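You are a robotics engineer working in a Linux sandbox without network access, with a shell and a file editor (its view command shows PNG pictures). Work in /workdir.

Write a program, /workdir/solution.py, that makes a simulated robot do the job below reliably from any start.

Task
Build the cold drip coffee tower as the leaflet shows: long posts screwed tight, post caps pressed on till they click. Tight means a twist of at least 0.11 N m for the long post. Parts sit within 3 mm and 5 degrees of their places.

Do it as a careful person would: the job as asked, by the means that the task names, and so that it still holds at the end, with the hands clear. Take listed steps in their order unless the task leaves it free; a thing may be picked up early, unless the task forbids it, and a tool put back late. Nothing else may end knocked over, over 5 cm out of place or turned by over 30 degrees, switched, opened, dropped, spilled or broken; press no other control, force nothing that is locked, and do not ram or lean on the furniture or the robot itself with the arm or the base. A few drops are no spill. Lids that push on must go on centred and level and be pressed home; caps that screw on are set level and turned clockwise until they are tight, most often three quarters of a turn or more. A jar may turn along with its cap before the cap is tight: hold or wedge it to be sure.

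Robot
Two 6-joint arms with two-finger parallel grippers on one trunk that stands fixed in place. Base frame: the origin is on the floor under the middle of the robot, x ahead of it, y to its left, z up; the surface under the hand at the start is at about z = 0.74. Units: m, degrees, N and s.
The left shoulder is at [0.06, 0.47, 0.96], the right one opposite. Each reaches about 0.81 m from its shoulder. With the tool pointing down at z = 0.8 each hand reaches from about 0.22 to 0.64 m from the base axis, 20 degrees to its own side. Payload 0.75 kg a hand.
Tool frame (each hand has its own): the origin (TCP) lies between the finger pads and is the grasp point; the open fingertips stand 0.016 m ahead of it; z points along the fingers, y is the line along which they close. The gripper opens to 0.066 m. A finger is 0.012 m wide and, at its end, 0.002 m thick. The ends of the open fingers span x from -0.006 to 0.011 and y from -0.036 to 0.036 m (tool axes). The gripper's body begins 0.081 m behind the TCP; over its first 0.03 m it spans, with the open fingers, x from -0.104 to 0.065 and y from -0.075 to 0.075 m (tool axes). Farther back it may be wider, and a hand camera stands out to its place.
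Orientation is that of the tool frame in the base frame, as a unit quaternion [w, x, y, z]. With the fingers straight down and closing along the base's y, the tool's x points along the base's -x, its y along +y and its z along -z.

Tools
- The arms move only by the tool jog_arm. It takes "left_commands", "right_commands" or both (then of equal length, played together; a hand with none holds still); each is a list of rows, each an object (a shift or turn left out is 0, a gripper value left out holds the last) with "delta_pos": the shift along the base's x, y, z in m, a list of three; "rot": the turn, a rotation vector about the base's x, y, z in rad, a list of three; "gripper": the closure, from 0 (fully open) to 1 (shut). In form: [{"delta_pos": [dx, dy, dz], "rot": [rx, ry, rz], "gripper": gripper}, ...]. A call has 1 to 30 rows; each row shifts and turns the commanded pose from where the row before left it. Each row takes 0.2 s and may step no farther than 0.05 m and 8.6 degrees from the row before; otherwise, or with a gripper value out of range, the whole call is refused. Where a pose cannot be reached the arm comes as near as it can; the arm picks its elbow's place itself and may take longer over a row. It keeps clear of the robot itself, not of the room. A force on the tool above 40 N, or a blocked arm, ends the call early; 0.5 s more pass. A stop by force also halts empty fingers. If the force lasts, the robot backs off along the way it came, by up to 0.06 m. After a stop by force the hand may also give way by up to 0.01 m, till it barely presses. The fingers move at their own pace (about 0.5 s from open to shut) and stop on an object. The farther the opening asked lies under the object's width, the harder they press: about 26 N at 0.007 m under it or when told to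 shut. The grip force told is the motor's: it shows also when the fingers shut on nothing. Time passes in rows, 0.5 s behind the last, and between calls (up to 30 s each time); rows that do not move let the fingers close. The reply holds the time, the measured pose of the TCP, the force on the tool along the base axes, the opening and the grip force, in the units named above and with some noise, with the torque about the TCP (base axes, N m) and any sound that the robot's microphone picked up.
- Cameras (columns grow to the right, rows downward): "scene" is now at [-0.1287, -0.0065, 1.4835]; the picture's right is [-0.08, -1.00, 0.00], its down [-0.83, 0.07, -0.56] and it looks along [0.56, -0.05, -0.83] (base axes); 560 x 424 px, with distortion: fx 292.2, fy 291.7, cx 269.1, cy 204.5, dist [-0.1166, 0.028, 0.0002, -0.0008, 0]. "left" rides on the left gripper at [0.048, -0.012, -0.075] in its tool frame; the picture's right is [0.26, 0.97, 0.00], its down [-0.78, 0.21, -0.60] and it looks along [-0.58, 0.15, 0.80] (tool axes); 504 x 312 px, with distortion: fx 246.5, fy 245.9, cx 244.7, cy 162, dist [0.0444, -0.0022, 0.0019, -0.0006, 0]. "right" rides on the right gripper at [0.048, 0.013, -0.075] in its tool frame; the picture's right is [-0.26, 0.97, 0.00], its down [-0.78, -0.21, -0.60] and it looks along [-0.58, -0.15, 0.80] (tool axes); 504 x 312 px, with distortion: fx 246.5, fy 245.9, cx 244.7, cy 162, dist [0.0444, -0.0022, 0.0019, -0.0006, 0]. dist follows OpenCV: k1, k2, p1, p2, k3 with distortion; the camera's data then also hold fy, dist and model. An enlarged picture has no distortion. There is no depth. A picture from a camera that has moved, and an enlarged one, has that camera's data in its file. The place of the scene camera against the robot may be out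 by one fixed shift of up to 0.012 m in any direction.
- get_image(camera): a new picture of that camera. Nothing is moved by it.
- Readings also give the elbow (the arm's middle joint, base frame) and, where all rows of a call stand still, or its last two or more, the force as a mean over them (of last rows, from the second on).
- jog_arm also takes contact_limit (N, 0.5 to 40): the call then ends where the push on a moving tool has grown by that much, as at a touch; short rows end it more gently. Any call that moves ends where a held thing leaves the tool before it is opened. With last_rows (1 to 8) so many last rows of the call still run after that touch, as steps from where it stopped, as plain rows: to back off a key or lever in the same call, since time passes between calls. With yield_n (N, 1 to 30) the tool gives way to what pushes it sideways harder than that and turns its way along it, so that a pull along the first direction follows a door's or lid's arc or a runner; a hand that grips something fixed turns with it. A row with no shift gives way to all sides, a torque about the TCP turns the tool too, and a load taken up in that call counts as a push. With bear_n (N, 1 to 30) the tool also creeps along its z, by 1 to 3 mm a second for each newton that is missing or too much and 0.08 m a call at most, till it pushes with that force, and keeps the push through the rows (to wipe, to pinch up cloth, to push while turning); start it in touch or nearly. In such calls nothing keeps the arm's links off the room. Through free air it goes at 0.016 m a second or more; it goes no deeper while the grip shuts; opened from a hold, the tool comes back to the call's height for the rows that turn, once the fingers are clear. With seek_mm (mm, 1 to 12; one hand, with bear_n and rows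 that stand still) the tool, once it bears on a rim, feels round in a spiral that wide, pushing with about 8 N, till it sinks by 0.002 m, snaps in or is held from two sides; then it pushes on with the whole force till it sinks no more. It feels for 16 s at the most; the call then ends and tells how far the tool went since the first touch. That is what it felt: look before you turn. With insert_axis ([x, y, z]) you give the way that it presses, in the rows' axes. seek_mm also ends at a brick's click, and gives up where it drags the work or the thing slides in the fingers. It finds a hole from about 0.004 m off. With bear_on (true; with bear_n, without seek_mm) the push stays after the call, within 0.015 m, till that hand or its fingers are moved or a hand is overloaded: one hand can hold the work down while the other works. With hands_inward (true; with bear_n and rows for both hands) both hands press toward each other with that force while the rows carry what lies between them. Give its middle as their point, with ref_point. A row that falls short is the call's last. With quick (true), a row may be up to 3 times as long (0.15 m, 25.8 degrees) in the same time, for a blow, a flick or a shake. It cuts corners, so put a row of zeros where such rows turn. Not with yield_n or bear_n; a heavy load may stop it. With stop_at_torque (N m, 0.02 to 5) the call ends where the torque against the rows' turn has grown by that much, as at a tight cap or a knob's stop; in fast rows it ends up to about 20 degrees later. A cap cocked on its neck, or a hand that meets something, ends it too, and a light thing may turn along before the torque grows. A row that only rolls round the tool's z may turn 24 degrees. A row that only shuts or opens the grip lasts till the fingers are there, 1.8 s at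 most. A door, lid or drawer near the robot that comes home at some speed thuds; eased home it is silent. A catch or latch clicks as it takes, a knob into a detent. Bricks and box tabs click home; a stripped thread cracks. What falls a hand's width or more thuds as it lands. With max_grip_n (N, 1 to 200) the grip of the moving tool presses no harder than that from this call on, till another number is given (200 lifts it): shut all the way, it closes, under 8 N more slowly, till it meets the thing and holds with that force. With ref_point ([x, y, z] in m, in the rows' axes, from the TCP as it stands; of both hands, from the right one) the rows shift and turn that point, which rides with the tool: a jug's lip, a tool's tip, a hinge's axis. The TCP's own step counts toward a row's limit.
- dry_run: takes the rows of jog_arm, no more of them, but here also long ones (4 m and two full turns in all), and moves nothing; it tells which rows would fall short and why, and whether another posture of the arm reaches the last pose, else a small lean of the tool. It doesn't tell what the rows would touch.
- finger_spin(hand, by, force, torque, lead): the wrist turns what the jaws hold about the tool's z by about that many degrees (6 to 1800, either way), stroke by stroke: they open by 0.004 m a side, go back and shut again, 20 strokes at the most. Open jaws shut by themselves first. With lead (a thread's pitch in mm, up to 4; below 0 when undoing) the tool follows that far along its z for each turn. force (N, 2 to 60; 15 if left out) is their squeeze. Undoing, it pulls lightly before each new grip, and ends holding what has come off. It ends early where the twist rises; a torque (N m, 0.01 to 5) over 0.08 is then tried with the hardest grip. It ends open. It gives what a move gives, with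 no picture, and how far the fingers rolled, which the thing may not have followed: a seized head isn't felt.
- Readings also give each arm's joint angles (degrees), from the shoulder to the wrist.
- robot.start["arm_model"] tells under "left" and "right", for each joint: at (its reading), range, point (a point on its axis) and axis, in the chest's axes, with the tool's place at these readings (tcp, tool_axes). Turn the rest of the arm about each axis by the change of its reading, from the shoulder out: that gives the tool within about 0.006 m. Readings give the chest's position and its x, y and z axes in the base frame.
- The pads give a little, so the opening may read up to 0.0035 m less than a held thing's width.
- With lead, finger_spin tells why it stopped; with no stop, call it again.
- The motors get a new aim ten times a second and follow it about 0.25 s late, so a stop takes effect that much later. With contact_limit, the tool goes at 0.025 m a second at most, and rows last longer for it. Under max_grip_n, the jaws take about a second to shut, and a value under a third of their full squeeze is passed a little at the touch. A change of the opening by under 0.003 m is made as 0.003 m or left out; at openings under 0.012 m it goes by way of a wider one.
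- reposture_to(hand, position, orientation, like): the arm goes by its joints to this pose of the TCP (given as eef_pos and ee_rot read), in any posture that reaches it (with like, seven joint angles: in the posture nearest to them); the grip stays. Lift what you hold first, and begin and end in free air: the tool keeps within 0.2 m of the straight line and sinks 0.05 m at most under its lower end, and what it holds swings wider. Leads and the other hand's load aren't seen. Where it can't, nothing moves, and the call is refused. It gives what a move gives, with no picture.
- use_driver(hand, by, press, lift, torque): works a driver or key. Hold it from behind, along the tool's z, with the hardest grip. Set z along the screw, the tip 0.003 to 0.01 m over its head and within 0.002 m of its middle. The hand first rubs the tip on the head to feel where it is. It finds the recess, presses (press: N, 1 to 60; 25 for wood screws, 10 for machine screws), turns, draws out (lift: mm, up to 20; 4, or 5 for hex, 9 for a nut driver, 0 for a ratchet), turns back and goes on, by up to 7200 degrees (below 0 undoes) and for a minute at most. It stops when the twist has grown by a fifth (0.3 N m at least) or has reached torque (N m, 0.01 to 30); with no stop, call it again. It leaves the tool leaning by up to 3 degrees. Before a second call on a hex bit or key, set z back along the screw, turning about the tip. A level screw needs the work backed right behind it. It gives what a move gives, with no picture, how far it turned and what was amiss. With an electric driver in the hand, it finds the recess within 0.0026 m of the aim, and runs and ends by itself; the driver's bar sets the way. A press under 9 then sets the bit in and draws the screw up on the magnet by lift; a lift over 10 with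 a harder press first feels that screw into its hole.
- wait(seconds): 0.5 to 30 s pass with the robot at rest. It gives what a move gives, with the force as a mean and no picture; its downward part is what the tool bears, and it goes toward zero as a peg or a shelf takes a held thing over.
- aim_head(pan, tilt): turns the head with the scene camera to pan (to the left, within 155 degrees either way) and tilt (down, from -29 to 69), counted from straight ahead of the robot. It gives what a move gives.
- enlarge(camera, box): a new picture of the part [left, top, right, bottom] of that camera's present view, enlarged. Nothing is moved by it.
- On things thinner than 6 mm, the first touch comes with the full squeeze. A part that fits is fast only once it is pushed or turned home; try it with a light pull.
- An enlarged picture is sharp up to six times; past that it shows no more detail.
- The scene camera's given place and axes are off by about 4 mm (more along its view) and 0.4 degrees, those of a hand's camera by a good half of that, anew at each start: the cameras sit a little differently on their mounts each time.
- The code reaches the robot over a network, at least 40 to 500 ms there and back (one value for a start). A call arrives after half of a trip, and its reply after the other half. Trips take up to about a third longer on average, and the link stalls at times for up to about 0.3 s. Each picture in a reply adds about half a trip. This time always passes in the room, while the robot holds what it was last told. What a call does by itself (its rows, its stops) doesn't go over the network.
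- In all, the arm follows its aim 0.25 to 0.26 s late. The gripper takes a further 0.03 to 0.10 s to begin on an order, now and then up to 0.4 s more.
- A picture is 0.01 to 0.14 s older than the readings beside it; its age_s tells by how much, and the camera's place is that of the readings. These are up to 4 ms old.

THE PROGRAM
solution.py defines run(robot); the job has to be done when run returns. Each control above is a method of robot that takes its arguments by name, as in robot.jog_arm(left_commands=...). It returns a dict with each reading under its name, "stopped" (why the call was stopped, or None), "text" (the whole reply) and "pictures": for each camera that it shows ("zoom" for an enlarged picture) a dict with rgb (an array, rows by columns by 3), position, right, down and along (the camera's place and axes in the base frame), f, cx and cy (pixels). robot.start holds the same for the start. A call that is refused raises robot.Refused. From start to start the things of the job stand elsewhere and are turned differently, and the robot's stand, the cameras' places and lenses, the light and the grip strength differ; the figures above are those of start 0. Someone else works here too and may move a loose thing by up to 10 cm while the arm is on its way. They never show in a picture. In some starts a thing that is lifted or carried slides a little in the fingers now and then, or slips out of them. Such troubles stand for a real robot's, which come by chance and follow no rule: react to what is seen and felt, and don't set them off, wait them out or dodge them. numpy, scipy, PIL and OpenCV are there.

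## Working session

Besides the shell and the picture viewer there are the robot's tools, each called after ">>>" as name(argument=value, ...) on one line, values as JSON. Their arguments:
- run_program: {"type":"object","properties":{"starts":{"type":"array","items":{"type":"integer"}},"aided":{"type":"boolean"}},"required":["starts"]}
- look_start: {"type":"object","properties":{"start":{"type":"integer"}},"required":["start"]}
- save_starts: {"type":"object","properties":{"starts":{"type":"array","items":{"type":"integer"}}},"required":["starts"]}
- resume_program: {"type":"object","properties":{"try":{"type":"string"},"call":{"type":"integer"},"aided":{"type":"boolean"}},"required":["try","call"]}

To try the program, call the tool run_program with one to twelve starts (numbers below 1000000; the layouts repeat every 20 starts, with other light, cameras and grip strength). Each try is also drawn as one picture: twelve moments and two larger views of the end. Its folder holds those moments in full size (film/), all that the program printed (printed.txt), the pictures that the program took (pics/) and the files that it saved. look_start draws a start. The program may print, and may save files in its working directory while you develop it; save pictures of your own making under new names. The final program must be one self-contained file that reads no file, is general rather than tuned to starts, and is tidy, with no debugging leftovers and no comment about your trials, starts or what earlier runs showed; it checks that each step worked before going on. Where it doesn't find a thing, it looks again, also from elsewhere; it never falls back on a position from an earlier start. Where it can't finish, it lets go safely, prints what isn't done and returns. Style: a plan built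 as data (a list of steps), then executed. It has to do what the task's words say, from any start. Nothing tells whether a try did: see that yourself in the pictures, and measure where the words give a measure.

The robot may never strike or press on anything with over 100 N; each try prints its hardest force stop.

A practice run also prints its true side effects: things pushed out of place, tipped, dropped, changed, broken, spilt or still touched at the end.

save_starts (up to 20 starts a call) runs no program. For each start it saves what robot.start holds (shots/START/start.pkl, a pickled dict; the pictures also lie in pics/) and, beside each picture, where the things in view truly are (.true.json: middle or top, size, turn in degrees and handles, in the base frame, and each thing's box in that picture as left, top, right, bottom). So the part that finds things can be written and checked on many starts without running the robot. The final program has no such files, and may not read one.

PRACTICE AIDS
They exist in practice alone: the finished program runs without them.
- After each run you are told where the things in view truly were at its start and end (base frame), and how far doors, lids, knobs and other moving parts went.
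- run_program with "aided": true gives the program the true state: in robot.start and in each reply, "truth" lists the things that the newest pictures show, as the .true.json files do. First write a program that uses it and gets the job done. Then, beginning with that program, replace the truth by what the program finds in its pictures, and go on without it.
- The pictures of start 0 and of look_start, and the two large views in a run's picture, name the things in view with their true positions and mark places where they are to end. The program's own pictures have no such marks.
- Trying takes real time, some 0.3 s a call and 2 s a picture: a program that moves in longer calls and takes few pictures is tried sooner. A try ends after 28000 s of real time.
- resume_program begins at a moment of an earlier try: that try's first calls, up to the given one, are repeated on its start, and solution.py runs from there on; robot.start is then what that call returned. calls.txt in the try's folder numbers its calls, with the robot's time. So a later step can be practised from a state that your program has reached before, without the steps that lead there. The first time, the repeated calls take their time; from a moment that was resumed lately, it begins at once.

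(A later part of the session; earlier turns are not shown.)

```bash
cd /workdir; ls; ls src dev runs shots; wc -l src/*.py dev/*.py
```

```text
__pycache__
dev
pics
runs
shots
solution.py
src
start0
dev:
cal.pkl
cal.py
cal2.py
cal3.py
common.py
devtools.py
dims.py
dog.py
e1.py
e2.py
e3.py
e4.py
fr.py
fr2.py
kin.py
lagfit.py
lagfit2.py
mk.sh
ov.py
reach.py
replay0.py
rings.py
rings.sh
sheet.py
sub.py
t1.py
t2.py
t3.py
vis0.py
x1.py
x2.py
x3.py

runs:
001_start0
003_start0
004_start0
004_start1
004_start3
004_start6
005_start0
006_start0
006_start3
006_start6
007_start3
007_start6
008_start6
009_start0
009_start2
010_start0
010_start2
011_start0
011_start1
011_start3
011_start4
011_start5
011_start7
012_start0
012_start6
012_start7
012_start8

shots:
0
1
2
3
4
5
6
7
8
9

src:
a_geometry.py
b_parts.py
c_world.py
d_vision.py
f_planning.py
g_motion.py
h_skills.py
j_plan.py
   212 src/a_geometry.py
   162 src/b_parts.py
   136 src/c_world.py
   242 src/d_vision.py
   208 src/f_planning.py
   205 src/g_motion.py
   270 src/h_skills.py
    74 src/j_plan.py
    34 dev/cal.py
    36 dev/cal2.py
    15 dev/cal3.py
    34 dev/common.py
    70 dev/devtools.py
    34 dev/dims.py
    12 dev/dog.py
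    23 dev/e1.py
    44 dev/e2.py
    20 dev/e3.py
    17 dev/e4.py
    23 dev/fr.py
    12 dev/fr2.py
    63 dev/kin.py
    19 dev/lagfit.py
    28 dev/lagfit2.py
    11 dev/ov.py
    11 dev/reach.py
    36 dev/replay0.py
    35 dev/rings.py
     8 dev/sheet.py
     5 dev/sub.py
    15 dev/t1.py
    21 dev/t2.py
    15 dev/t3.py
   107 dev/vis0.py
    57 dev/x1.py
    35 dev/x2.py
    14 dev/x3.py
  2363 total
```

```bash
cd /workdir; cat src/a_geometry.py src/b_parts.py src/c_world.py
```

```text
"""Builds the cold drip coffee tower.

The job is the list PLAN near the end of this file. Parts are found by fitting their outlines to camera
pictures. Every fit goes into one Kalman filter, which learns the errors of the arms and cameras along with
the places of the parts. Lengths are in metres and angles in radians; twists are (turn, shift).
"""
from dataclasses import dataclass, field

import cv2
import numpy as np
from scipy.spatial import ConvexHull
from scipy.spatial.transform import Rotation

MM = 1e-3
DEG = np.pi / 180
SIDES = ("left", "right")
OTHER = {"left": "right", "right": "left"}
UP = np.array([0.0, 0.0, 1.0])
TABLE_TOP = 0.740
MAT_TOP = 0.748


class Setback(Exception):
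    """Something did not go as intended; the step may be tried again."""


# ---------------------------------------------------------------- rigid geometry

def norm(v):
    return np.linalg.norm(v, axis=-1)


def pose(place=(0, 0, 0), turn=(0, 0, 0)):
    """The 4 x 4 pose with this position and rotation vector."""
    m = np.eye(4)
    m[:3, :3] = cv2.Rodrigues(np.array(turn, float))[0]
    m[:3, 3] = place
    return m


def about(axis, angle):
    """A turn about the x (0), y (1) or z (2) axis."""
    m = np.eye(4)
    i, j = (axis + 1) % 3, (axis + 2) % 3
    m[i, i] = m[j, j] = np.cos(angle)
    m[j, i] = np.sin(angle)
    m[i, j] = -m[j, i]
    return m


def inverse(m):
    out = np.eye(4)
    out[:3, :3] = m[:3, :3].T
    out[:3, 3] = -m[:3, :3].T @ m[:3, 3]
    return out


def apply(m, points):
    return points @ m[:3, :3].T + m[:3, 3]


def shifted(m, shift):
    out = m.copy()
    out[..., :3, 3] += shift
    return out


def rotation_vector(r):
    axis = np.array([r[2, 1] - r[1, 2], r[0, 2] - r[2, 0], r[1, 0] - r[0, 1]]) / 2
    sine, cosine = norm(axis), (np.trace(r[:3, :3]) - 1) / 2
    if sine < 1e-6:
        return axis if cosine > 0 else cv2.Rodrigues(r[:3, :3].copy())[0].ravel()
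    return axis / sine * np.arctan2(sine, cosine)


def from_twist(twist):
    return pose(twist[3:], twist[:3])


def to_twist(m):
    return np.r_[rotation_vector(m), m[:3, 3]]


def adjoint(m):
    """Carries twists from the frame m into the frame in which m is given."""
    r, (x, y, z) = m[:3, :3], m[:3, 3]
    out = np.zeros((6, 6))
    out[:3, :3] = out[3:, 3:] = r
    out[3:, :3] = np.array([[0, -z, y], [z, 0, -x], [-y, x, 0]]) @ r
    return out


def between(a, b, share):
    turn = rotation_vector(b[:3, :3] @ a[:3, :3].T)
    out = pose(turn=turn * share) @ a
    out[:3, 3] = a[:3, 3] + share * (b[:3, 3] - a[:3, 3])
    return out


def tilt(m):
    return np.arccos(np.clip(m[2, 2], -1, 1))


def spread(turn, shift):
    """The covariance of a twist from its deviations in degrees and millimetres."""
    return np.diag(np.r_[np.broadcast_to(turn, 3) * DEG, np.broadcast_to(shift, 3) * MM] ** 2)


# ---------------------------------------------------------------- the arms

SHOULDER = {"left": np.array([0.06, 0.47, 0.96]), "right": np.array([0.06, -0.47, 0.96])}
UPPER_ARM, FOREARM, HAND = np.hypot(0.3, 0.05955), 0.3, 0.1997
ELBOW_OFFSET = np.arctan2(0.05955, 0.3)
JOINT_LOW = np.array([-120, -80, 20, -120, 12, -170]) * DEG
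JOINT_HIGH = np.array([120, 66, 160, 120, 122, 170]) * DEG
FULL_OPENING = 0.066


def forward(side, q):
    """The tool's pose, and the twist that each joint gives it (base frame, one column a joint)."""
    waist = about(2, q[0])
    elbow = SHOULDER[side] + (waist @ about(1, q[1] + ELBOW_OFFSET))[:3, 2] * UPPER_ARM
    forearm = waist @ about(1, q[1] + q[2])
    wrist = elbow + forearm[:3, 2] * FOREARM
    rolled = forearm @ about(2, q[3])
    tool = rolled @ about(1, q[4]) @ about(2, q[5])
    tool[:3, 3] = wrist + tool[:3, 2] * HAND
    axes = np.array([UP, waist[:3, 1], waist[:3, 1], forearm[:3, 2], rolled[:3, 1], tool[:3, 2]])
    pivots = np.array([SHOULDER[side], SHOULDER[side], elbow, wrist, wrist, wrist])
    return tool, np.vstack([axes.T, np.cross(pivots, axes).T])


def joints_for(side, tools):
    """Joint angles for one tool pose or a stack of them. Out of reach, the elbow comes out straight."""
    r = tools[..., :3, :3]
    d = tools[..., :3, 3] - r[..., 2] * HAND - SHOULDER[side]
    bend = np.arccos(np.clip((norm(d) ** 2 - UPPER_ARM ** 2 - FOREARM ** 2) / (2 * UPPER_ARM * FOREARM), -1, 1))
    waist = np.arctan2(d[..., 1], d[..., 0])
    lift = (np.arctan2(norm(d[..., :2]), d[..., 2])
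            - np.arctan2(FOREARM * np.sin(bend), UPPER_ARM + FOREARM * np.cos(bend)))
    cw, sw, cf, sf = np.cos(waist), np.sin(waist), np.cos(lift + bend), np.sin(lift + bend)
    forearm = np.stack([np.stack([cw * cf, sw * cf, -sf], -1), np.stack([-sw, cw, 0 * cw], -1),
                        np.stack([cw * sf, sw * sf, cf], -1)], -2)
    w = forearm @ r
    return np.stack([waist, lift - ELBOW_OFFSET, bend + ELBOW_OFFSET, np.arctan2(w[..., 1, 2], w[..., 0, 2]),
                     np.arccos(np.clip(w[..., 2, 2], -1, 1)), np.arctan2(w[..., 2, 1], -w[..., 2, 0])], -1)


def within_limits(q):
    return np.all((q >= JOINT_LOW) & (q <= JOINT_HIGH), axis=-1)


def tool_at(place, heading=0.0, lean=0.0):
    """The tool pointing down and leaned so that its fingers point along the heading."""
    return pose(place) @ about(2, heading) @ about(1, np.pi - lean)


def links(side, q):
    """Shoulder, elbow and wrist."""
    tool = forward(side, q)[0]
    elbow = SHOULDER[side] + (about(2, q[0]) @ about(1, q[1] + ELBOW_OFFSET))[:3, 2] * UPPER_ARM
    return np.array([SHOULDER[side], elbow, tool[:3, 3] - tool[:3, 2] * HAND])


class Block:
    """A convex piece of the robot between two sections (z, x from, x to, y from, y to), in millimetres."""

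    def __init__(self, *sections, spacing=21):
        ends = MM * np.array([[[x0, y0, z], [x1, y0, z], [x1, y1, z], [x0, y1, z]] for z, x0, x1, y0, y1 in sections])
        corners = ends.reshape(-1, 3)
        self.faces = ConvexHull(corners).equations
        self.middle = corners.mean(axis=0)
        self.size = norm(corners - self.middle).max()
        counts = [int(np.ceil(norm(edge).max() / MM / spacing)) + 1
                  for edge in (ends[:, 1] - ends[:, 0], ends[:, 3] - ends[:, 0], ends[1] - ends[0])]
        u, v, w = [grid.reshape(-1, 1) for grid in np.meshgrid(*[np.linspace(0, 1, n) for n in counts])]
        first, last = [(1 - v) * ((1 - u) * e[0] + u * e[1]) + v * ((1 - u) * e[3] + u * e[2]) for e in ends]
        self.skin = ((1 - w) * first + w * last)[(u * (1 - u) * v * (1 - v) * w * (1 - w) == 0).ravel()]

    def hides(self, points, eye, grown):
        """Which points this block, grown by so many millimetres, hides from the eye."""
        beyond = points @ self.faces[:, :3].T + self.faces[:, 3] - grown * MM
        rate = (eye - points) @ self.faces[:, :3].T + 1e-12
        enters = np.where(rate < 0, -beyond / rate, 0).max(axis=1)
        leaves = np.where(rate > 0, -beyond / rate, 1).min(axis=1)
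        return np.maximum(enters, 0) < np.minimum(leaves, 1)


FINGER_BLOCKS = [Block((16, -6, 6, 0, 3), (-42, -18, 19, 1, 23), spacing=11),
                 Block((-42, -22, 22, 1, 26), (-81, -22, 22, 0, 28), spacing=15)]
BODY_BLOCKS = [Block((-78, -24, 24, -75, 75), (-120, -24, 24, -75, 75)),
               Block((-72, 38, 66, -26, 26), (-100, 38, 66, -26, 26)),
               Block((-88, -106, -50, -26, 26), (-150, -106, -25, -26, 26)),
               Block((-120, -30, 30, -32, 32), (-225, -30, 30, -32, 32))]
LINK_BLOCK = Block((-40, -45, 45, -45, 45), (340, -45, 45, -45, 45))


def finger_blocks(gap):
    """The blocks of both fingers, each with its pose in the tool frame."""
    return [(block, about(2, angle) @ pose([0, gap / 2, 0])) for block in FINGER_BLOCKS for angle in (0, np.pi)]


def hand_points(gap):
    return np.vstack([apply(where, block.skin) for block, where in finger_blocks(gap)]
                     + [block.skin for block in BODY_BLOCKS])


def frame_along(start, end):
    """A pose at start whose z points to end."""
    z = (end - start) / norm(end - start)
    return pose(start) @ about(2, np.arctan2(z[1], z[0])) @ about(1, np.arccos(np.clip(z[2], -1, 1)))


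# ---------------------------------------------------------------- the parts

def outside(a, b):
    """The distance to a corner region from the signed distances to its two sides."""
    return np.where((a > 0) & (b > 0), np.hypot(a, b), np.maximum(a, b))


@dataclass
class Shape:
    """A kind of part, in millimetres, with its origin in the middle of its foot and z up.

    rings are circular edges (x, radius, z), walls are cylinders that show a silhouette (x, radius, z from,
    z to), tubes are the solid matter (x, inner radius, outer radius, z from, z to), a slab is a board (half
    length, half width, corner radius, thickness) and holes are cut into it (x, radius, z from).
    grip is (height, width) of where the fingers take it.
    """
    height: float
    rings: list = field(default_factory=list)
    walls: list = field(default_factory=list)
    tubes: list = field(default_factory=list)
    slab: tuple = None
    holes: list = field(default_factory=list)
    grip: tuple = None

    def __post_init__(self):
        self.radius = MM * (np.hypot(*self.slab[:2]) if self.slab else max(tube[2] for tube in self.tubes))
        self.middle = UP * self.height * MM / 2
        self.size = np.hypot(self.radius, self.middle[2])
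        points, tangents = [], []
        for x, r, z in self.rings:
            count = 48 if r > 12 else 24 if r > 5.9 else 12
            a = (np.arange(count) + 0.5) * 2 * np.pi / count
            points.append(np.c_[x + r * np.cos(a), r * np.sin(a), 0 * a + z])
            tangents.append(np.c_[-np.sin(a), np.cos(a), 0 * a])
        if self.slab:
            length, width, corner, thickness = self.slab
            along, across, a = np.linspace(0.03, 1, 16), np.linspace(0.07, 1, 7), np.array([0.4, 0.785, 1.17])
            quarter = np.r_[np.c_[along * (length - corner - 3), 0 * along + width, 0 * along + 1, 0 * along],
                            np.c_[0 * across + length, across * (width - corner - 3), 0 * across, 0 * across + 1],
                            np.c_[length - corner * (1 - np.cos(a)), width - corner * (1 - np.sin(a)),
                                  -np.sin(a), np.cos(a)]]
            rim = np.vstack([quarter * [sx, sy, sx, sy] for sx in (1, -1) for sy in (1, -1)])
            for z in (0, thickness):
                points.append(np.c_[rim[:, :2], np.full(len(rim), z)])
                tangents.append(np.c_[rim[:, 2:], np.zeros(len(rim))])
        self.edge_points, self.edge_tangents = np.vstack(points) * MM, np.vstack(tangents)

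    def outline(self, eye):
        """Points on the edges and on the silhouettes seen from the eye, with their tangents."""
        points, tangents = [self.edge_points], [self.edge_tangents]
        for x, r, z0, z1 in self.walls:
            towards = eye[:2] / MM - [x, 0]
            heights = z0 + (z1 - z0) * (np.arange(10) + 0.5) / 10
            for sign in (1, -1):
                a = np.arctan2(towards[1], towards[0]) + sign * np.arccos(min(r / (norm(towards) + 1e-9), 1))
                points.append(np.c_[np.full(10, x + r * np.cos(a)), np.full(10, r * np.sin(a)), heights] * MM)
                tangents.append(np.tile(UP, (10, 1)))
        return np.vstack(points), np.vstack(tangents)

    def hides(self, points, eye, grown=-0.25):
        """Which points this shape, grown by so many millimetres, hides from the eye."""
        p = points / MM
        d = eye / MM - p
        rise = np.where(abs(d[:, 2]) < 1e-6, 1e-6, d[:, 2])

        def stretch(z0, z1):
            a, b = (z0 - grown - p[:, 2]) / rise, (z1 + grown - p[:, 2]) / rise
            return np.maximum(np.minimum(a, b), 0), np.minimum(np.maximum(a, b), 1)

        def off_axis(x, t):
            return np.hypot(p[:, 0] + t * d[:, 0] - x, p[:, 1] + t * d[:, 1])

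        hidden = np.zeros(len(p), bool)
        for x, inner, outer, z0, z1 in self.tubes:
            t0, t1 = stretch(z0, z1)
            nearest = -((p[:, 0] - x) * d[:, 0] + p[:, 1] * d[:, 1]) / (d[:, 0] ** 2 + d[:, 1] ** 2 + 1e-9)
            hidden |= ((t1 > t0) & (off_axis(x, np.minimum(np.maximum(nearest, t0), t1)) < outer + grown)
                       & (np.maximum(off_axis(x, t0), off_axis(x, t1)) > inner - grown))
        if self.slab:
            length, width, corner, thickness = self.slab
            t0, t1 = stretch(0, thickness)
            s = p + (t0 + (t1 - t0) * np.linspace(0, 1, 7)[:, None])[..., None] * d
            inside = norm(np.maximum(abs(s[..., :2]) - [length - corner, width - corner], 0)) < corner + grown
            for x, r, z in self.holes:
                inside &= (np.hypot(s[..., 0] - x, s[..., 1]) > r - grown) | (s[..., 2] < z)
            hidden |= inside.any(axis=0) & (t1 > t0)
        return hidden

    def distance(self, points):
        """How far the points lie outside the shape."""
        x, y, z = np.moveaxis(points / MM, -1, 0)
        gaps = []
        for x0, inner, outer, z0, z1 in self.tubes:
            r = np.hypot(x - x0, y)
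            gaps.append((np.maximum(r - outer, inner - r) if inner else r - outer, np.maximum(z - z1, z0 - z)))
        if self.slab:
            length, width, _, thickness = self.slab
            gaps.append((outside(abs(x) - length, abs(y) - width), np.maximum(z - thickness, -z)))
        return MM * np.min([outside(*gap) for gap in gaps], axis=0)

    def skin(self):
        """Points spread over the outside."""
        if self.slab:
            return self.edge_points[::2]
        a = np.arange(12) * np.pi / 6
        return MM * np.vstack([np.c_[x + r * np.cos(a), r * np.sin(a), 0 * a + z] for x, _, r, z0, z1 in self.tubes
                               for z in np.linspace(z0, z1, 2 + int((z1 - z0) / 15))])


def post(shoulder, height, grip):
    return Shape(height, rings=[(0, 10, 0), (0, 10, shoulder), (0, 5, height - 1.5), (0, 3.5, height)],
                 walls=[(0, 10, 0, shoulder), (0, 5, shoulder, height - 1.5)],
                 tubes=[(0, 0, 10, 0, shoulder), (0, 0, 5, shoulder, height - 1.5)], grip=(grip, 20))


def cup(height, inner_rings):
    return Shape(height, rings=[(0, 19.75, 0), (0, 26, 20), (0, 26, height), (0, 23, height)] + inner_rings,
                 walls=[(0, 19.75, 0, 20), (0, 26, 20, height)],
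                 tubes=[(0, 23, 26, 20, height), (0, 16.75, 26, 20, 21), (0, 16.75, 19.75, 0, 20), (0, 0, 19.75, 0, 4)],
                 grip=(height - 14, 52))


POST_X = 70
SHAPES = {
    "mat": Shape(8, slab=(370, 138, 15, 8)),
    "leaflet": Shape(3, slab=(210, 140, 1, 3)),
    "peg": Shape(11, rings=[(0, 4, 11)], tubes=[(0, 0, 4, 0, 11)]),
    "base": Shape(34, rings=[(0, 29, 20)] + [(x, 4, z) for x in (POST_X, -POST_X) for z in (20, 33)],
                  walls=[(x, 4, 20, 33) for x in (POST_X, -POST_X)],
                  tubes=[(x, 0, 4, 20, 34) for x in (POST_X, -POST_X)], slab=(105, 58, 6, 20), holes=[(0, 29, 15)]),
    "long post": post(90, 117, 66),
    "short post": post(70, 92, 52),
    "carafe": Shape(66, rings=[(0, 28, 0), (0, 28, 66), (0, 25, 66)], walls=[(0, 28, 0, 66)],
                    tubes=[(0, 25, 28, 0, 66), (0, 0, 28, 0, 4)], grip=(52, 56)),
    "shelf": Shape(12, rings=[(x, r, z) for x, r in ((0, 20.75), (POST_X, 5.5), (-POST_X, 5.5)) for z in (0, 12)],
                   slab=(88, 28, 6, 12), holes=[(0, 20.75, -9), (POST_X, 5.5, -9), (-POST_X, 5.5, -9)], grip=(14, 56)),
    "filter cup": cup(56, [(0, 16.75, 20.3)]),
    "water cup": cup(72, []),
    "stem filter": Shape(62, rings=[(0, 16, 0), (0, 16, 4), (0, 7, 46), (0, 7, 61), (0, 6, 62)],
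                         walls=[(0, 3, 4, 46), (0, 7, 46, 61)],
                         tubes=[(0, 0, 16, 0, 4), (0, 0, 3, 0, 46), (0, 0, 7, 46, 61)], grip=(61, 14)),
    "cap": Shape(19, rings=[(0, 10, 0), (0, 10, 15), (0, 6, 19)], walls=[(0, 10, 0, 15)],
                 tubes=[(0, 0, 10, 0, 15), (0, 0, 6, 0, 19)], grip=(15, 20)),
    "lid": Shape(28, rings=[(0, 27, 9), (0, 27, 10.5), (0, 8.7, 26.5), (0, 7.2, 28)], walls=[(0, 8.7, 14, 26.5)],
                 tubes=[(0, 0, 27, 9, 10.5), (0, 0, 22, 0, 9), (0, 0, 8.7, 0, 26.5)], grip=(28, 17.4)),
}


@dataclass(eq=False)
class Part:
    """A thing in the room. Its pose is kept relative to what carries it: a part, a hand or (None) the room."""
    kind: str
    local: np.ndarray
    carrier: object
    slot: slice
    fitted: bool = False

    @property
    def shape(self):
        return SHAPES[self.kind]


# ---------------------------------------------------------------- what is known of the robot and the parts

JOINT_ERROR = np.r_[1.0, 1.0, 1.0, 2.5, 2.5, 2.5, 1.5, 1.5, 3.0, 3.0] * DEG
JOINT_DRIFT = np.r_[0.03, 0.03, 0.04, 0.08, 0.08, 0.08, 0, 0, 0, 0] * DEG
FREE = 1e3


class World:
    """A Kalman filter over the errors of the arms and cameras and the poses of all parts.

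    Each arm has an offset for every joint and a sag under gravity for four of them. Poses come with their
    slope: the twist, in the base frame, that each entry of the state gives them.
    """

    def __init__(self):
        self.state, self.cov = np.zeros(0), np.zeros((0, 0))
        self.parts = []
        self.arm_error = {side: self.extend(np.diag(JOINT_ERROR ** 2)) for side in SIDES}
        self.camera_error = {side: self.extend(spread(0.3, 2)) for side in SIDES}
        self.camera_error["scene"] = self.extend(spread(0.5, 9))
        self.shake = self.extend(spread(0, 0))
        self.table = Part("table", np.eye(4), None, self.extend(spread((0.1, 0.1, 0), (0, 0, 1.5))))
        self.reading, self.joints, self.gap = {}, {}, {}

    def extend(self, cov):
        slot = slice(len(self.state), len(self.state) + len(cov))
        self.state = np.pad(self.state, (0, len(cov)))
        self.cov = np.pad(self.cov, (0, len(cov)))
        self.cov[slot, slot] = cov
        return slot

    def renew(self, slot, cov):
        self.state[slot] = self.cov[slot] = self.cov[:, slot] = 0
        self.cov[slot, slot] = cov

    def add(self, kind, where, cov):
        part = Part(kind, where, self.table, self.extend(cov))
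        self.parts.append(part)
        return part

    def restart(self, part, where, cov):
        """Forgets what was known of the part and puts it on the table anew."""
        part.local, part.carrier = where, self.table
        self.renew(part.slot, cov)

    def loosen(self, part, cov):
        self.cov[part.slot, part.slot] += cov

    def note_arm(self, side, reading, joints, gap):
        if side in self.joints:
            slot = self.arm_error[side]
            self.cov[slot, slot] += np.diag(JOINT_DRIFT ** 2) * min(norm(joints - self.joints[side]) / (30 * DEG), 2)
        self.reading[side], self.joints[side], self.gap[side] = reading, joints, gap

    def correction(self, side, q):
        """What turns the read pose of a hand into its true pose at these joint angles, and its slope."""
        tool, twists = forward(side, q)
        weight_at = tool[:3, 3] - 0.11 * tool[:3, 2]
        levers = twists[5] + twists[0] * weight_at[1] - twists[1] * weight_at[0]
        terms = np.c_[np.eye(6), np.diag(levers)[:, 1:5]]
        slot = self.arm_error[side]
        true_tool, twists = forward(side, q + terms @ self.state[slot])
        slope = np.zeros((6, len(self.state)))
        slope[:, slot] = twists @ terms
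        return true_tool @ inverse(tool), slope

    def reading_for(self, side, tool):
        """What the arm reads when its tool truly has this pose."""
        reading = tool
        for _ in range(4):
            reading = inverse(self.correction(side, joints_for(side, reading))[0]) @ tool
        return reading

    def frame(self, thing):
        """The pose and slope of a part, a hand or (None) the room."""
        if thing is None:
            return np.eye(4), np.zeros((6, len(self.state)))
        if thing in SIDES:
            fix, slope = self.correction(thing, self.joints[thing])
            return fix @ self.reading[thing], slope
        outer, slope = self.frame(thing.carrier)
        where = outer @ thing.local
        slope[:, thing.slot] += adjoint(where)
        return where, slope

    def where(self, thing):
        return self.frame(thing)[0]

    def camera(self, picture):
        """The pose and slope of the camera that took the picture."""
        fix, slope = self.frame(None)
        if picture.camera in SIDES:
            fix, slope = self.correction(picture.camera, self.joints[picture.camera])
        where = fix @ picture.given
        for slot in (self.camera_error[picture.camera], self.shake):
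            where = where @ from_twist(self.state[slot])
            slope[:, slot] += adjoint(where)
        return where, slope

    def relative(self, part, frame):
        """The part's pose in another frame, and its slope as a twist in the part's own frame."""
        where, slope = self.frame(part)
        return inverse(frame[0]) @ where, adjoint(inverse(where)) @ (slope - frame[1])

    def learn(self, slope, information, pull, noise=0):
        """Takes in a measurement of slope @ state, given by its information matrix and vector."""
        cross = self.cov @ slope.T
        gain = cross @ np.linalg.inv(np.eye(len(slope)) + information @ (slope @ cross + noise))
        self.state += gain @ pull
        self.cov -= gain @ information @ cross.T
        self.cov = (self.cov + self.cov.T) / 2
        for part in self.parts + [self.table]:
            part.local = part.local @ from_twist(self.state[part.slot])
            self.state[part.slot] = 0

    def tie(self, part, thing, wanted, cov):
        """Takes in that the part lies at the wanted pose in the thing's frame."""
        now, slope = self.relative(part, self.frame(thing))
        information = np.linalg.inv(cov)
        self.learn(slope, information, information @ to_twist(inverse(now) @ wanted))

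    def hand_over(self, part, carrier):
        """From now on the part moves with this carrier."""
        local, slope = self.relative(part, self.frame(carrier))
        change = np.eye(len(self.state))
        change[part.slot] = slope
        self.cov = change @ self.cov @ change.T
        part.local, part.carrier = local, carrier

    def held_by(self, side):
        return next((part for part in self.parts if part.carrier == side), None)

    def of_kind(self, kind):
        return [part for part in self.parts if part.kind == kind]
```

```bash
cd /workdir; cat src/d_vision.py
```

```text
# ---------------------------------------------------------------- fitting outlines to pictures

PICTURE_SIZE = {"scene": (560, 424), "left": (504, 312), "right": (504, 312)}
DIRECTIONS = 8


def camera_pose(data):
    u, _, v = np.linalg.svd(np.array([data["right"], data["down"], data["along"]]).T)
    m = pose(data["position"])
    m[:3, :3] = u @ v
    return m


class Picture:
    """A picture without distortion, with its camera's pose as the robot gave it."""

    def __init__(self, camera, rgb, given, focal, centre):
        self.camera, self.rgb, self.given, self.focal, self.centre = camera, rgb, given, focal, np.array(centre)
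        self.smooth = cv2.GaussianBlur(rgb.astype(np.float32), (0, 0), 0.7)
        self.size = np.array(rgb.shape[1::-1])
        self.edge_maps = {}

    def pixels(self, points):
        return self.focal * points[..., :2] / np.maximum(points[..., 2:], 5 * MM) + self.centre

    def shows(self, pixels):
        return np.all((pixels > 2) & (pixels < self.size - 3), axis=-1)

    def sample(self, pixels):
        return cv2.remap(self.smooth, pixels.astype(np.float32), None, cv2.INTER_LINEAR,
                         borderMode=cv2.BORDER_REPLICATE)

    def edges_near(self, pixels, normals, reach):
        """For each pixel, the offset along its normal to the likeliest edge, and that edge's clearness (0 to 1)."""
        step = max(0.5, reach / 12)
        offsets = np.arange(-reach - 2 * step, reach + 2.01 * step, step)
        line = pixels[:, None] + offsets[:, None] * normals[:, None]
        tangents = (normals @ [[0, 1], [-1, 0]])[:, None]
        profile = sum(self.sample(line + k * tangents) for k in (-2.4, -1.2, 0, 1.2, 2.4)) / 5
        level = np.sqrt(profile.mean(axis=(1, 2)) + 15)[:, None]
        slope = norm(profile[:, 2:] - profile[:, :-2]) / level / max(2 * step, 1) ** 0.5
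        before, here, after, offsets = slope[:, :-2], slope[:, 1:-1], slope[:, 2:], offsets[2:-2]
        merit = np.where((here >= after) & (here > before),
                         np.minimum(here, 1.2) * np.exp(-0.5 * (offsets / (0.6 * reach)) ** 2), 0)
        best = np.arange(len(pixels)), merit.argmax(axis=1)
        a, b, c = before[best], here[best], after[best]
        found = offsets[best[1]] + step / 2 * np.clip((a - c) / np.minimum(a - 2 * b + c, -1e-6), -1, 1)
        return found, np.where(merit[best] > 0, np.clip((b - 0.12) / 0.35, 0, 1), 0)

    def edge_map(self, shrink):
        """For each direction, how much more of an edge there is at each place of the shrunk picture than around it."""
        if shrink not in self.edge_maps:
            small = cv2.GaussianBlur(self.smooth, (0, 0), 0.4 * shrink)[::shrink, ::shrink]
            level = np.sqrt(cv2.blur(small.mean(axis=2), (7, 7)) + 15)
            gx, gy = cv2.Sobel(small, -1, 1, 0) / 8, cv2.Sobel(small, -1, 0, 1) / 8
            xx, xy, yy = (gx * gx).sum(axis=2), (gx * gy).sum(axis=2), (gy * gy).sum(axis=2)
            maps = []
            for a in np.arange(DIRECTIONS) * np.pi / DIRECTIONS:
                square = np.maximum(xx * np.cos(a) ** 2 + xy * np.sin(2 * a) + yy * np.sin(a) ** 2, 0)
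                strength = np.minimum(np.sqrt(square) / level, 0.7) * (square / (xx + yy + 1e-3)) ** 2
                strength = strength.astype(np.float32)
                maps.append(cv2.GaussianBlur(strength, (0, 0), 1.0) - 0.7 * cv2.GaussianBlur(strength, (0, 0), 4))
            self.edge_maps[shrink] = np.array(maps)
        return self.edge_maps[shrink]

    def match(self, pixels, normals, shrink):
        """How well each of a stack of outlines, all with these normals, lies on edges."""
        maps = self.edge_map(shrink)
        directions = np.round(np.arctan2(normals[:, 1], normals[:, 0]) / np.pi * DIRECTIONS).astype(int) % DIRECTIONS
        x, y = np.moveaxis(np.clip(pixels / shrink + 0.5, 0, np.array(maps.shape[:0:-1]) - 1).astype(int), -1, 0)
        return (maps[directions, y, x] * self.shows(pixels)).mean(axis=-1)


@dataclass
class Outline:
    """The visible edge points of a shape, their pixels and normals, and how a twist moves them along the normals."""
    points: np.ndarray
    pixels: np.ndarray
    normals: np.ndarray
    slope: np.ndarray


@dataclass
class Fit:
    """A shape's pose in a camera's frame. support is the share of its visible outline that lies on edges."""
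    where: np.ndarray
    information: np.ndarray
    pull: np.ndarray
    support: float
    count: int
    surprise: float

    @property
    def good(self):
        return self.support > 0.6 + 3 / self.count and self.surprise < 5.5

    def evidence(self, cov):
        """The log likelihood of the fit, up to a constant, if the pose was as unsure as cov says."""
        widening = np.eye(6) + self.information @ cov
        return (self.pull @ cov @ np.linalg.solve(widening, self.pull) - np.linalg.slogdet(widening)[1]) / 2


def visible_outline(picture, shape, where, blockers=()):
    eye = inverse(where)[:3, 3]
    points, tangents = shape.outline(eye)
    seen = apply(where, points)
    keep = (seen[:, 2] > 15 * MM) & picture.shows(picture.pixels(seen)) & ~shape.hides(points, eye)
    for other, into_other in blockers:
        keep[keep] = ~other.hides(apply(into_other, seen[keep]), into_other[:3, 3], grown=1.0)
    points, seen = points[keep], seen[keep]
    pixels = picture.pixels(seen)
    along = picture.pixels(seen + 1e-4 * tangents[keep] @ where[:3, :3].T) - pixels
    normals = along @ [[0, 1], [-1, 0]] / (norm(along)[:, None] + 1e-12)
    push = np.c_[normals, -(normals * seen[:, :2]).sum(axis=1) / seen[:, 2]] * picture.focal / seen[:, 2:]
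    push = push @ where[:3, :3]
    return Outline(points, pixels, normals, np.c_[np.cross(points, push), push])


def likely_twists(picture, outline, expected, cov):
    """Searches a grid over the poses that cov allows. Gives the best few, and the grid's step in pixels."""
    root = np.linalg.cholesky(cov)
    _, sizes, axes = np.linalg.svd(outline.slope @ root / np.sqrt(len(outline.slope)), full_matrices=False)
    step = 1.0
    while np.prod(2 * np.floor(3.3 * sizes / step) + 1) > 12000:
        step *= 1.15
    cells = np.stack(np.meshgrid(*[np.arange(-n, n + 1) for n in np.floor(3.3 * sizes / step)]), -1).reshape(-1, 6)
    sigmas = cells * step / (sizes + 1e-9)
    cells, sigmas = cells[norm(sigmas) < 3.6], sigmas[norm(sigmas) < 3.6]
    twists = sigmas @ axes @ root.T
    few = slice(None, None, 1 + len(outline.points) // 90)
    moved = outline.points[few] @ Rotation.from_rotvec(twists[:, :3]).as_matrix().transpose(0, 2, 1)
    pixels = picture.pixels(apply(expected, moved + twists[:, None, 3:]))
    score = picture.match(pixels, outline.normals[few], int(min(step + 0.3, 5))) * np.exp(-0.03 * norm(sigmas) ** 2)
    best = []
    while len(best) < 3 and score.max() > -1:
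        best.append(twists[score.argmax()])
        score[norm(cells - cells[score.argmax()]) < 2.5] = -1
    return best, step


def refine(picture, shape, expected, prior, blockers, twist, reach):
    """Gauss-Newton steps from a first twist, looking for edges ever nearer to the outline."""
    for _ in range(10):
        outline = visible_outline(picture, shape, expected @ from_twist(twist), blockers)
        count, slope = len(outline.points), outline.slope
        if count < 14:
            return None
        tolerance = np.hypot(0.9, 0.25 * MM * np.median(norm(slope[:, 3:])))
        reach = max(reach, 2 * tolerance)
        offsets, clear = picture.edges_near(outline.pixels, outline.normals, reach)
        weights = clear / (1 + (offsets / (0.3 * reach)) ** 2) / (0.45 * tolerance) ** 2 * min(1, 50 / count)
        information = slope.T @ (slope * weights[:, None])
        pull = information @ twist + slope.T @ (weights * offsets)
        change = np.linalg.solve(prior + information, pull) - twist
        twist = twist + change
        if reach <= 2.1 * tolerance and abs(slope @ change).max() < 0.15 * tolerance:
            break
        reach *= 0.7
    support = np.mean(np.minimum(2 * clear, 1) * (abs(offsets - slope @ change) < tolerance))
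    return Fit(expected @ from_twist(twist), information, pull, support, count, np.sqrt(twist @ prior @ twist))


def fit_outline(picture, shape, expected, cov, blockers=()):
    """Fits the shape near its expected pose, which is as unsure as cov says. None if too little of it shows."""
    outline = visible_outline(picture, shape, expected, blockers)
    if len(outline.points) < 14:
        return None
    doubt = np.sqrt(np.percentile(((outline.slope @ cov) * outline.slope).sum(axis=1), 80))
    starts = [(np.zeros(6), min(3 * doubt, 6))]
    if doubt > 2:
        twists, step = likely_twists(picture, outline, expected, cov)
        starts += [(twist, min(2 + 2 * step, 14)) for twist in twists]
    fits = [refine(picture, shape, expected, np.linalg.inv(cov), blockers, *start) for start in starts]
    return max(filter(None, fits), default=None,
               key=lambda fit: (fit.support - 0.4) * fit.count ** 0.25 - 0.006 * fit.surprise ** 2)


def fit_noise(shape, where):
    """The error that a fit keeps however many edge points it has; it is largest along the line of sight."""
    sight = inverse(where)[:3, 3] - shape.middle
    noise = spread(np.degrees(0.15 * MM / shape.size), 0.08)
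    noise[3:, 3:] += np.outer(sight, sight) * (0.12 * MM / shape.size) ** 2
    to_foot = adjoint(pose(shape.middle))
    return to_foot @ noise @ to_foot.T


def robot_blocks(world, camera):
    """The blocks of the robot that a camera may see, with their poses."""
    blocks = []
    for side in SIDES:
        hand = world.where(side)
        blocks += [(block, hand @ where) for block, where in finger_blocks(world.gap[side])]
        if side != camera:
            shoulder, elbow, wrist = links(side, world.joints[side])
            blocks += [(block, hand) for block in BODY_BLOCKS]
            blocks += [(LINK_BLOCK, frame_along(shoulder, elbow)), (LINK_BLOCK, frame_along(elbow, wrist))]
    return blocks


def blockers_among(solids, camera, shape, where):
    """Those of the solids that may stand between the camera and the shape, each with the camera's pose in its frame."""
    eye = camera[:3, 3]
    sight = apply(where, shape.middle) - eye
    found = []
    for solid, place in solids:
        offset = apply(place, solid.middle) - eye
        if norm(offset - sight * np.clip(offset @ sight / (sight @ sight), 0, 1)) < shape.size + solid.size:
            found.append((solid, inverse(place) @ camera))
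    return found


def observe(world, picture, parts, slack):
    """Learns from each of the parts whose outline fits the picture well, and gives {part: fit} for all that
    should show. slack holds, for some parts, how far they may have moved since they were last seen."""
    world.renew(world.shake, spread(0.04, 0.1))
    robot = robot_blocks(world, picture.camera)
    fits = {}
    for part in parts:
        camera = world.camera(picture)
        expected, slope = world.relative(part, camera)
        middle = apply(expected, part.shape.middle)
        scale = picture.focal / max(middle[2], 0.02)
        off_centre = norm(picture.pixels(middle) - picture.size / 2)
        if middle[2] < 0 or off_centre > 360 + scale * part.shape.size or scale * MM < 1.1:
            continue
        others = [(other.shape, world.where(other)) for other in world.parts if other is not part and other.kind != "mat"]
        blockers = blockers_among(robot + others, camera[0], part.shape, camera[0] @ expected)
        noise = fit_noise(part.shape, expected)
        cov = slope @ world.cov @ slope.T + noise
        fit = fit_outline(picture, part.shape, expected, cov + slack.get(part, 0), blockers)
        if fit is None:
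            continue
        fits[part] = fit
        moved = fit.good and part in slack and fit.evidence(cov + slack[part]) > fit.evidence(cov) + 2
        trace("fit", picture, part, fit, blockers, moved)
        if moved:
            world.loosen(part, slack[part])
        if fit.good:
            world.learn(slope, fit.information, fit.pull, noise)
    return fits
```

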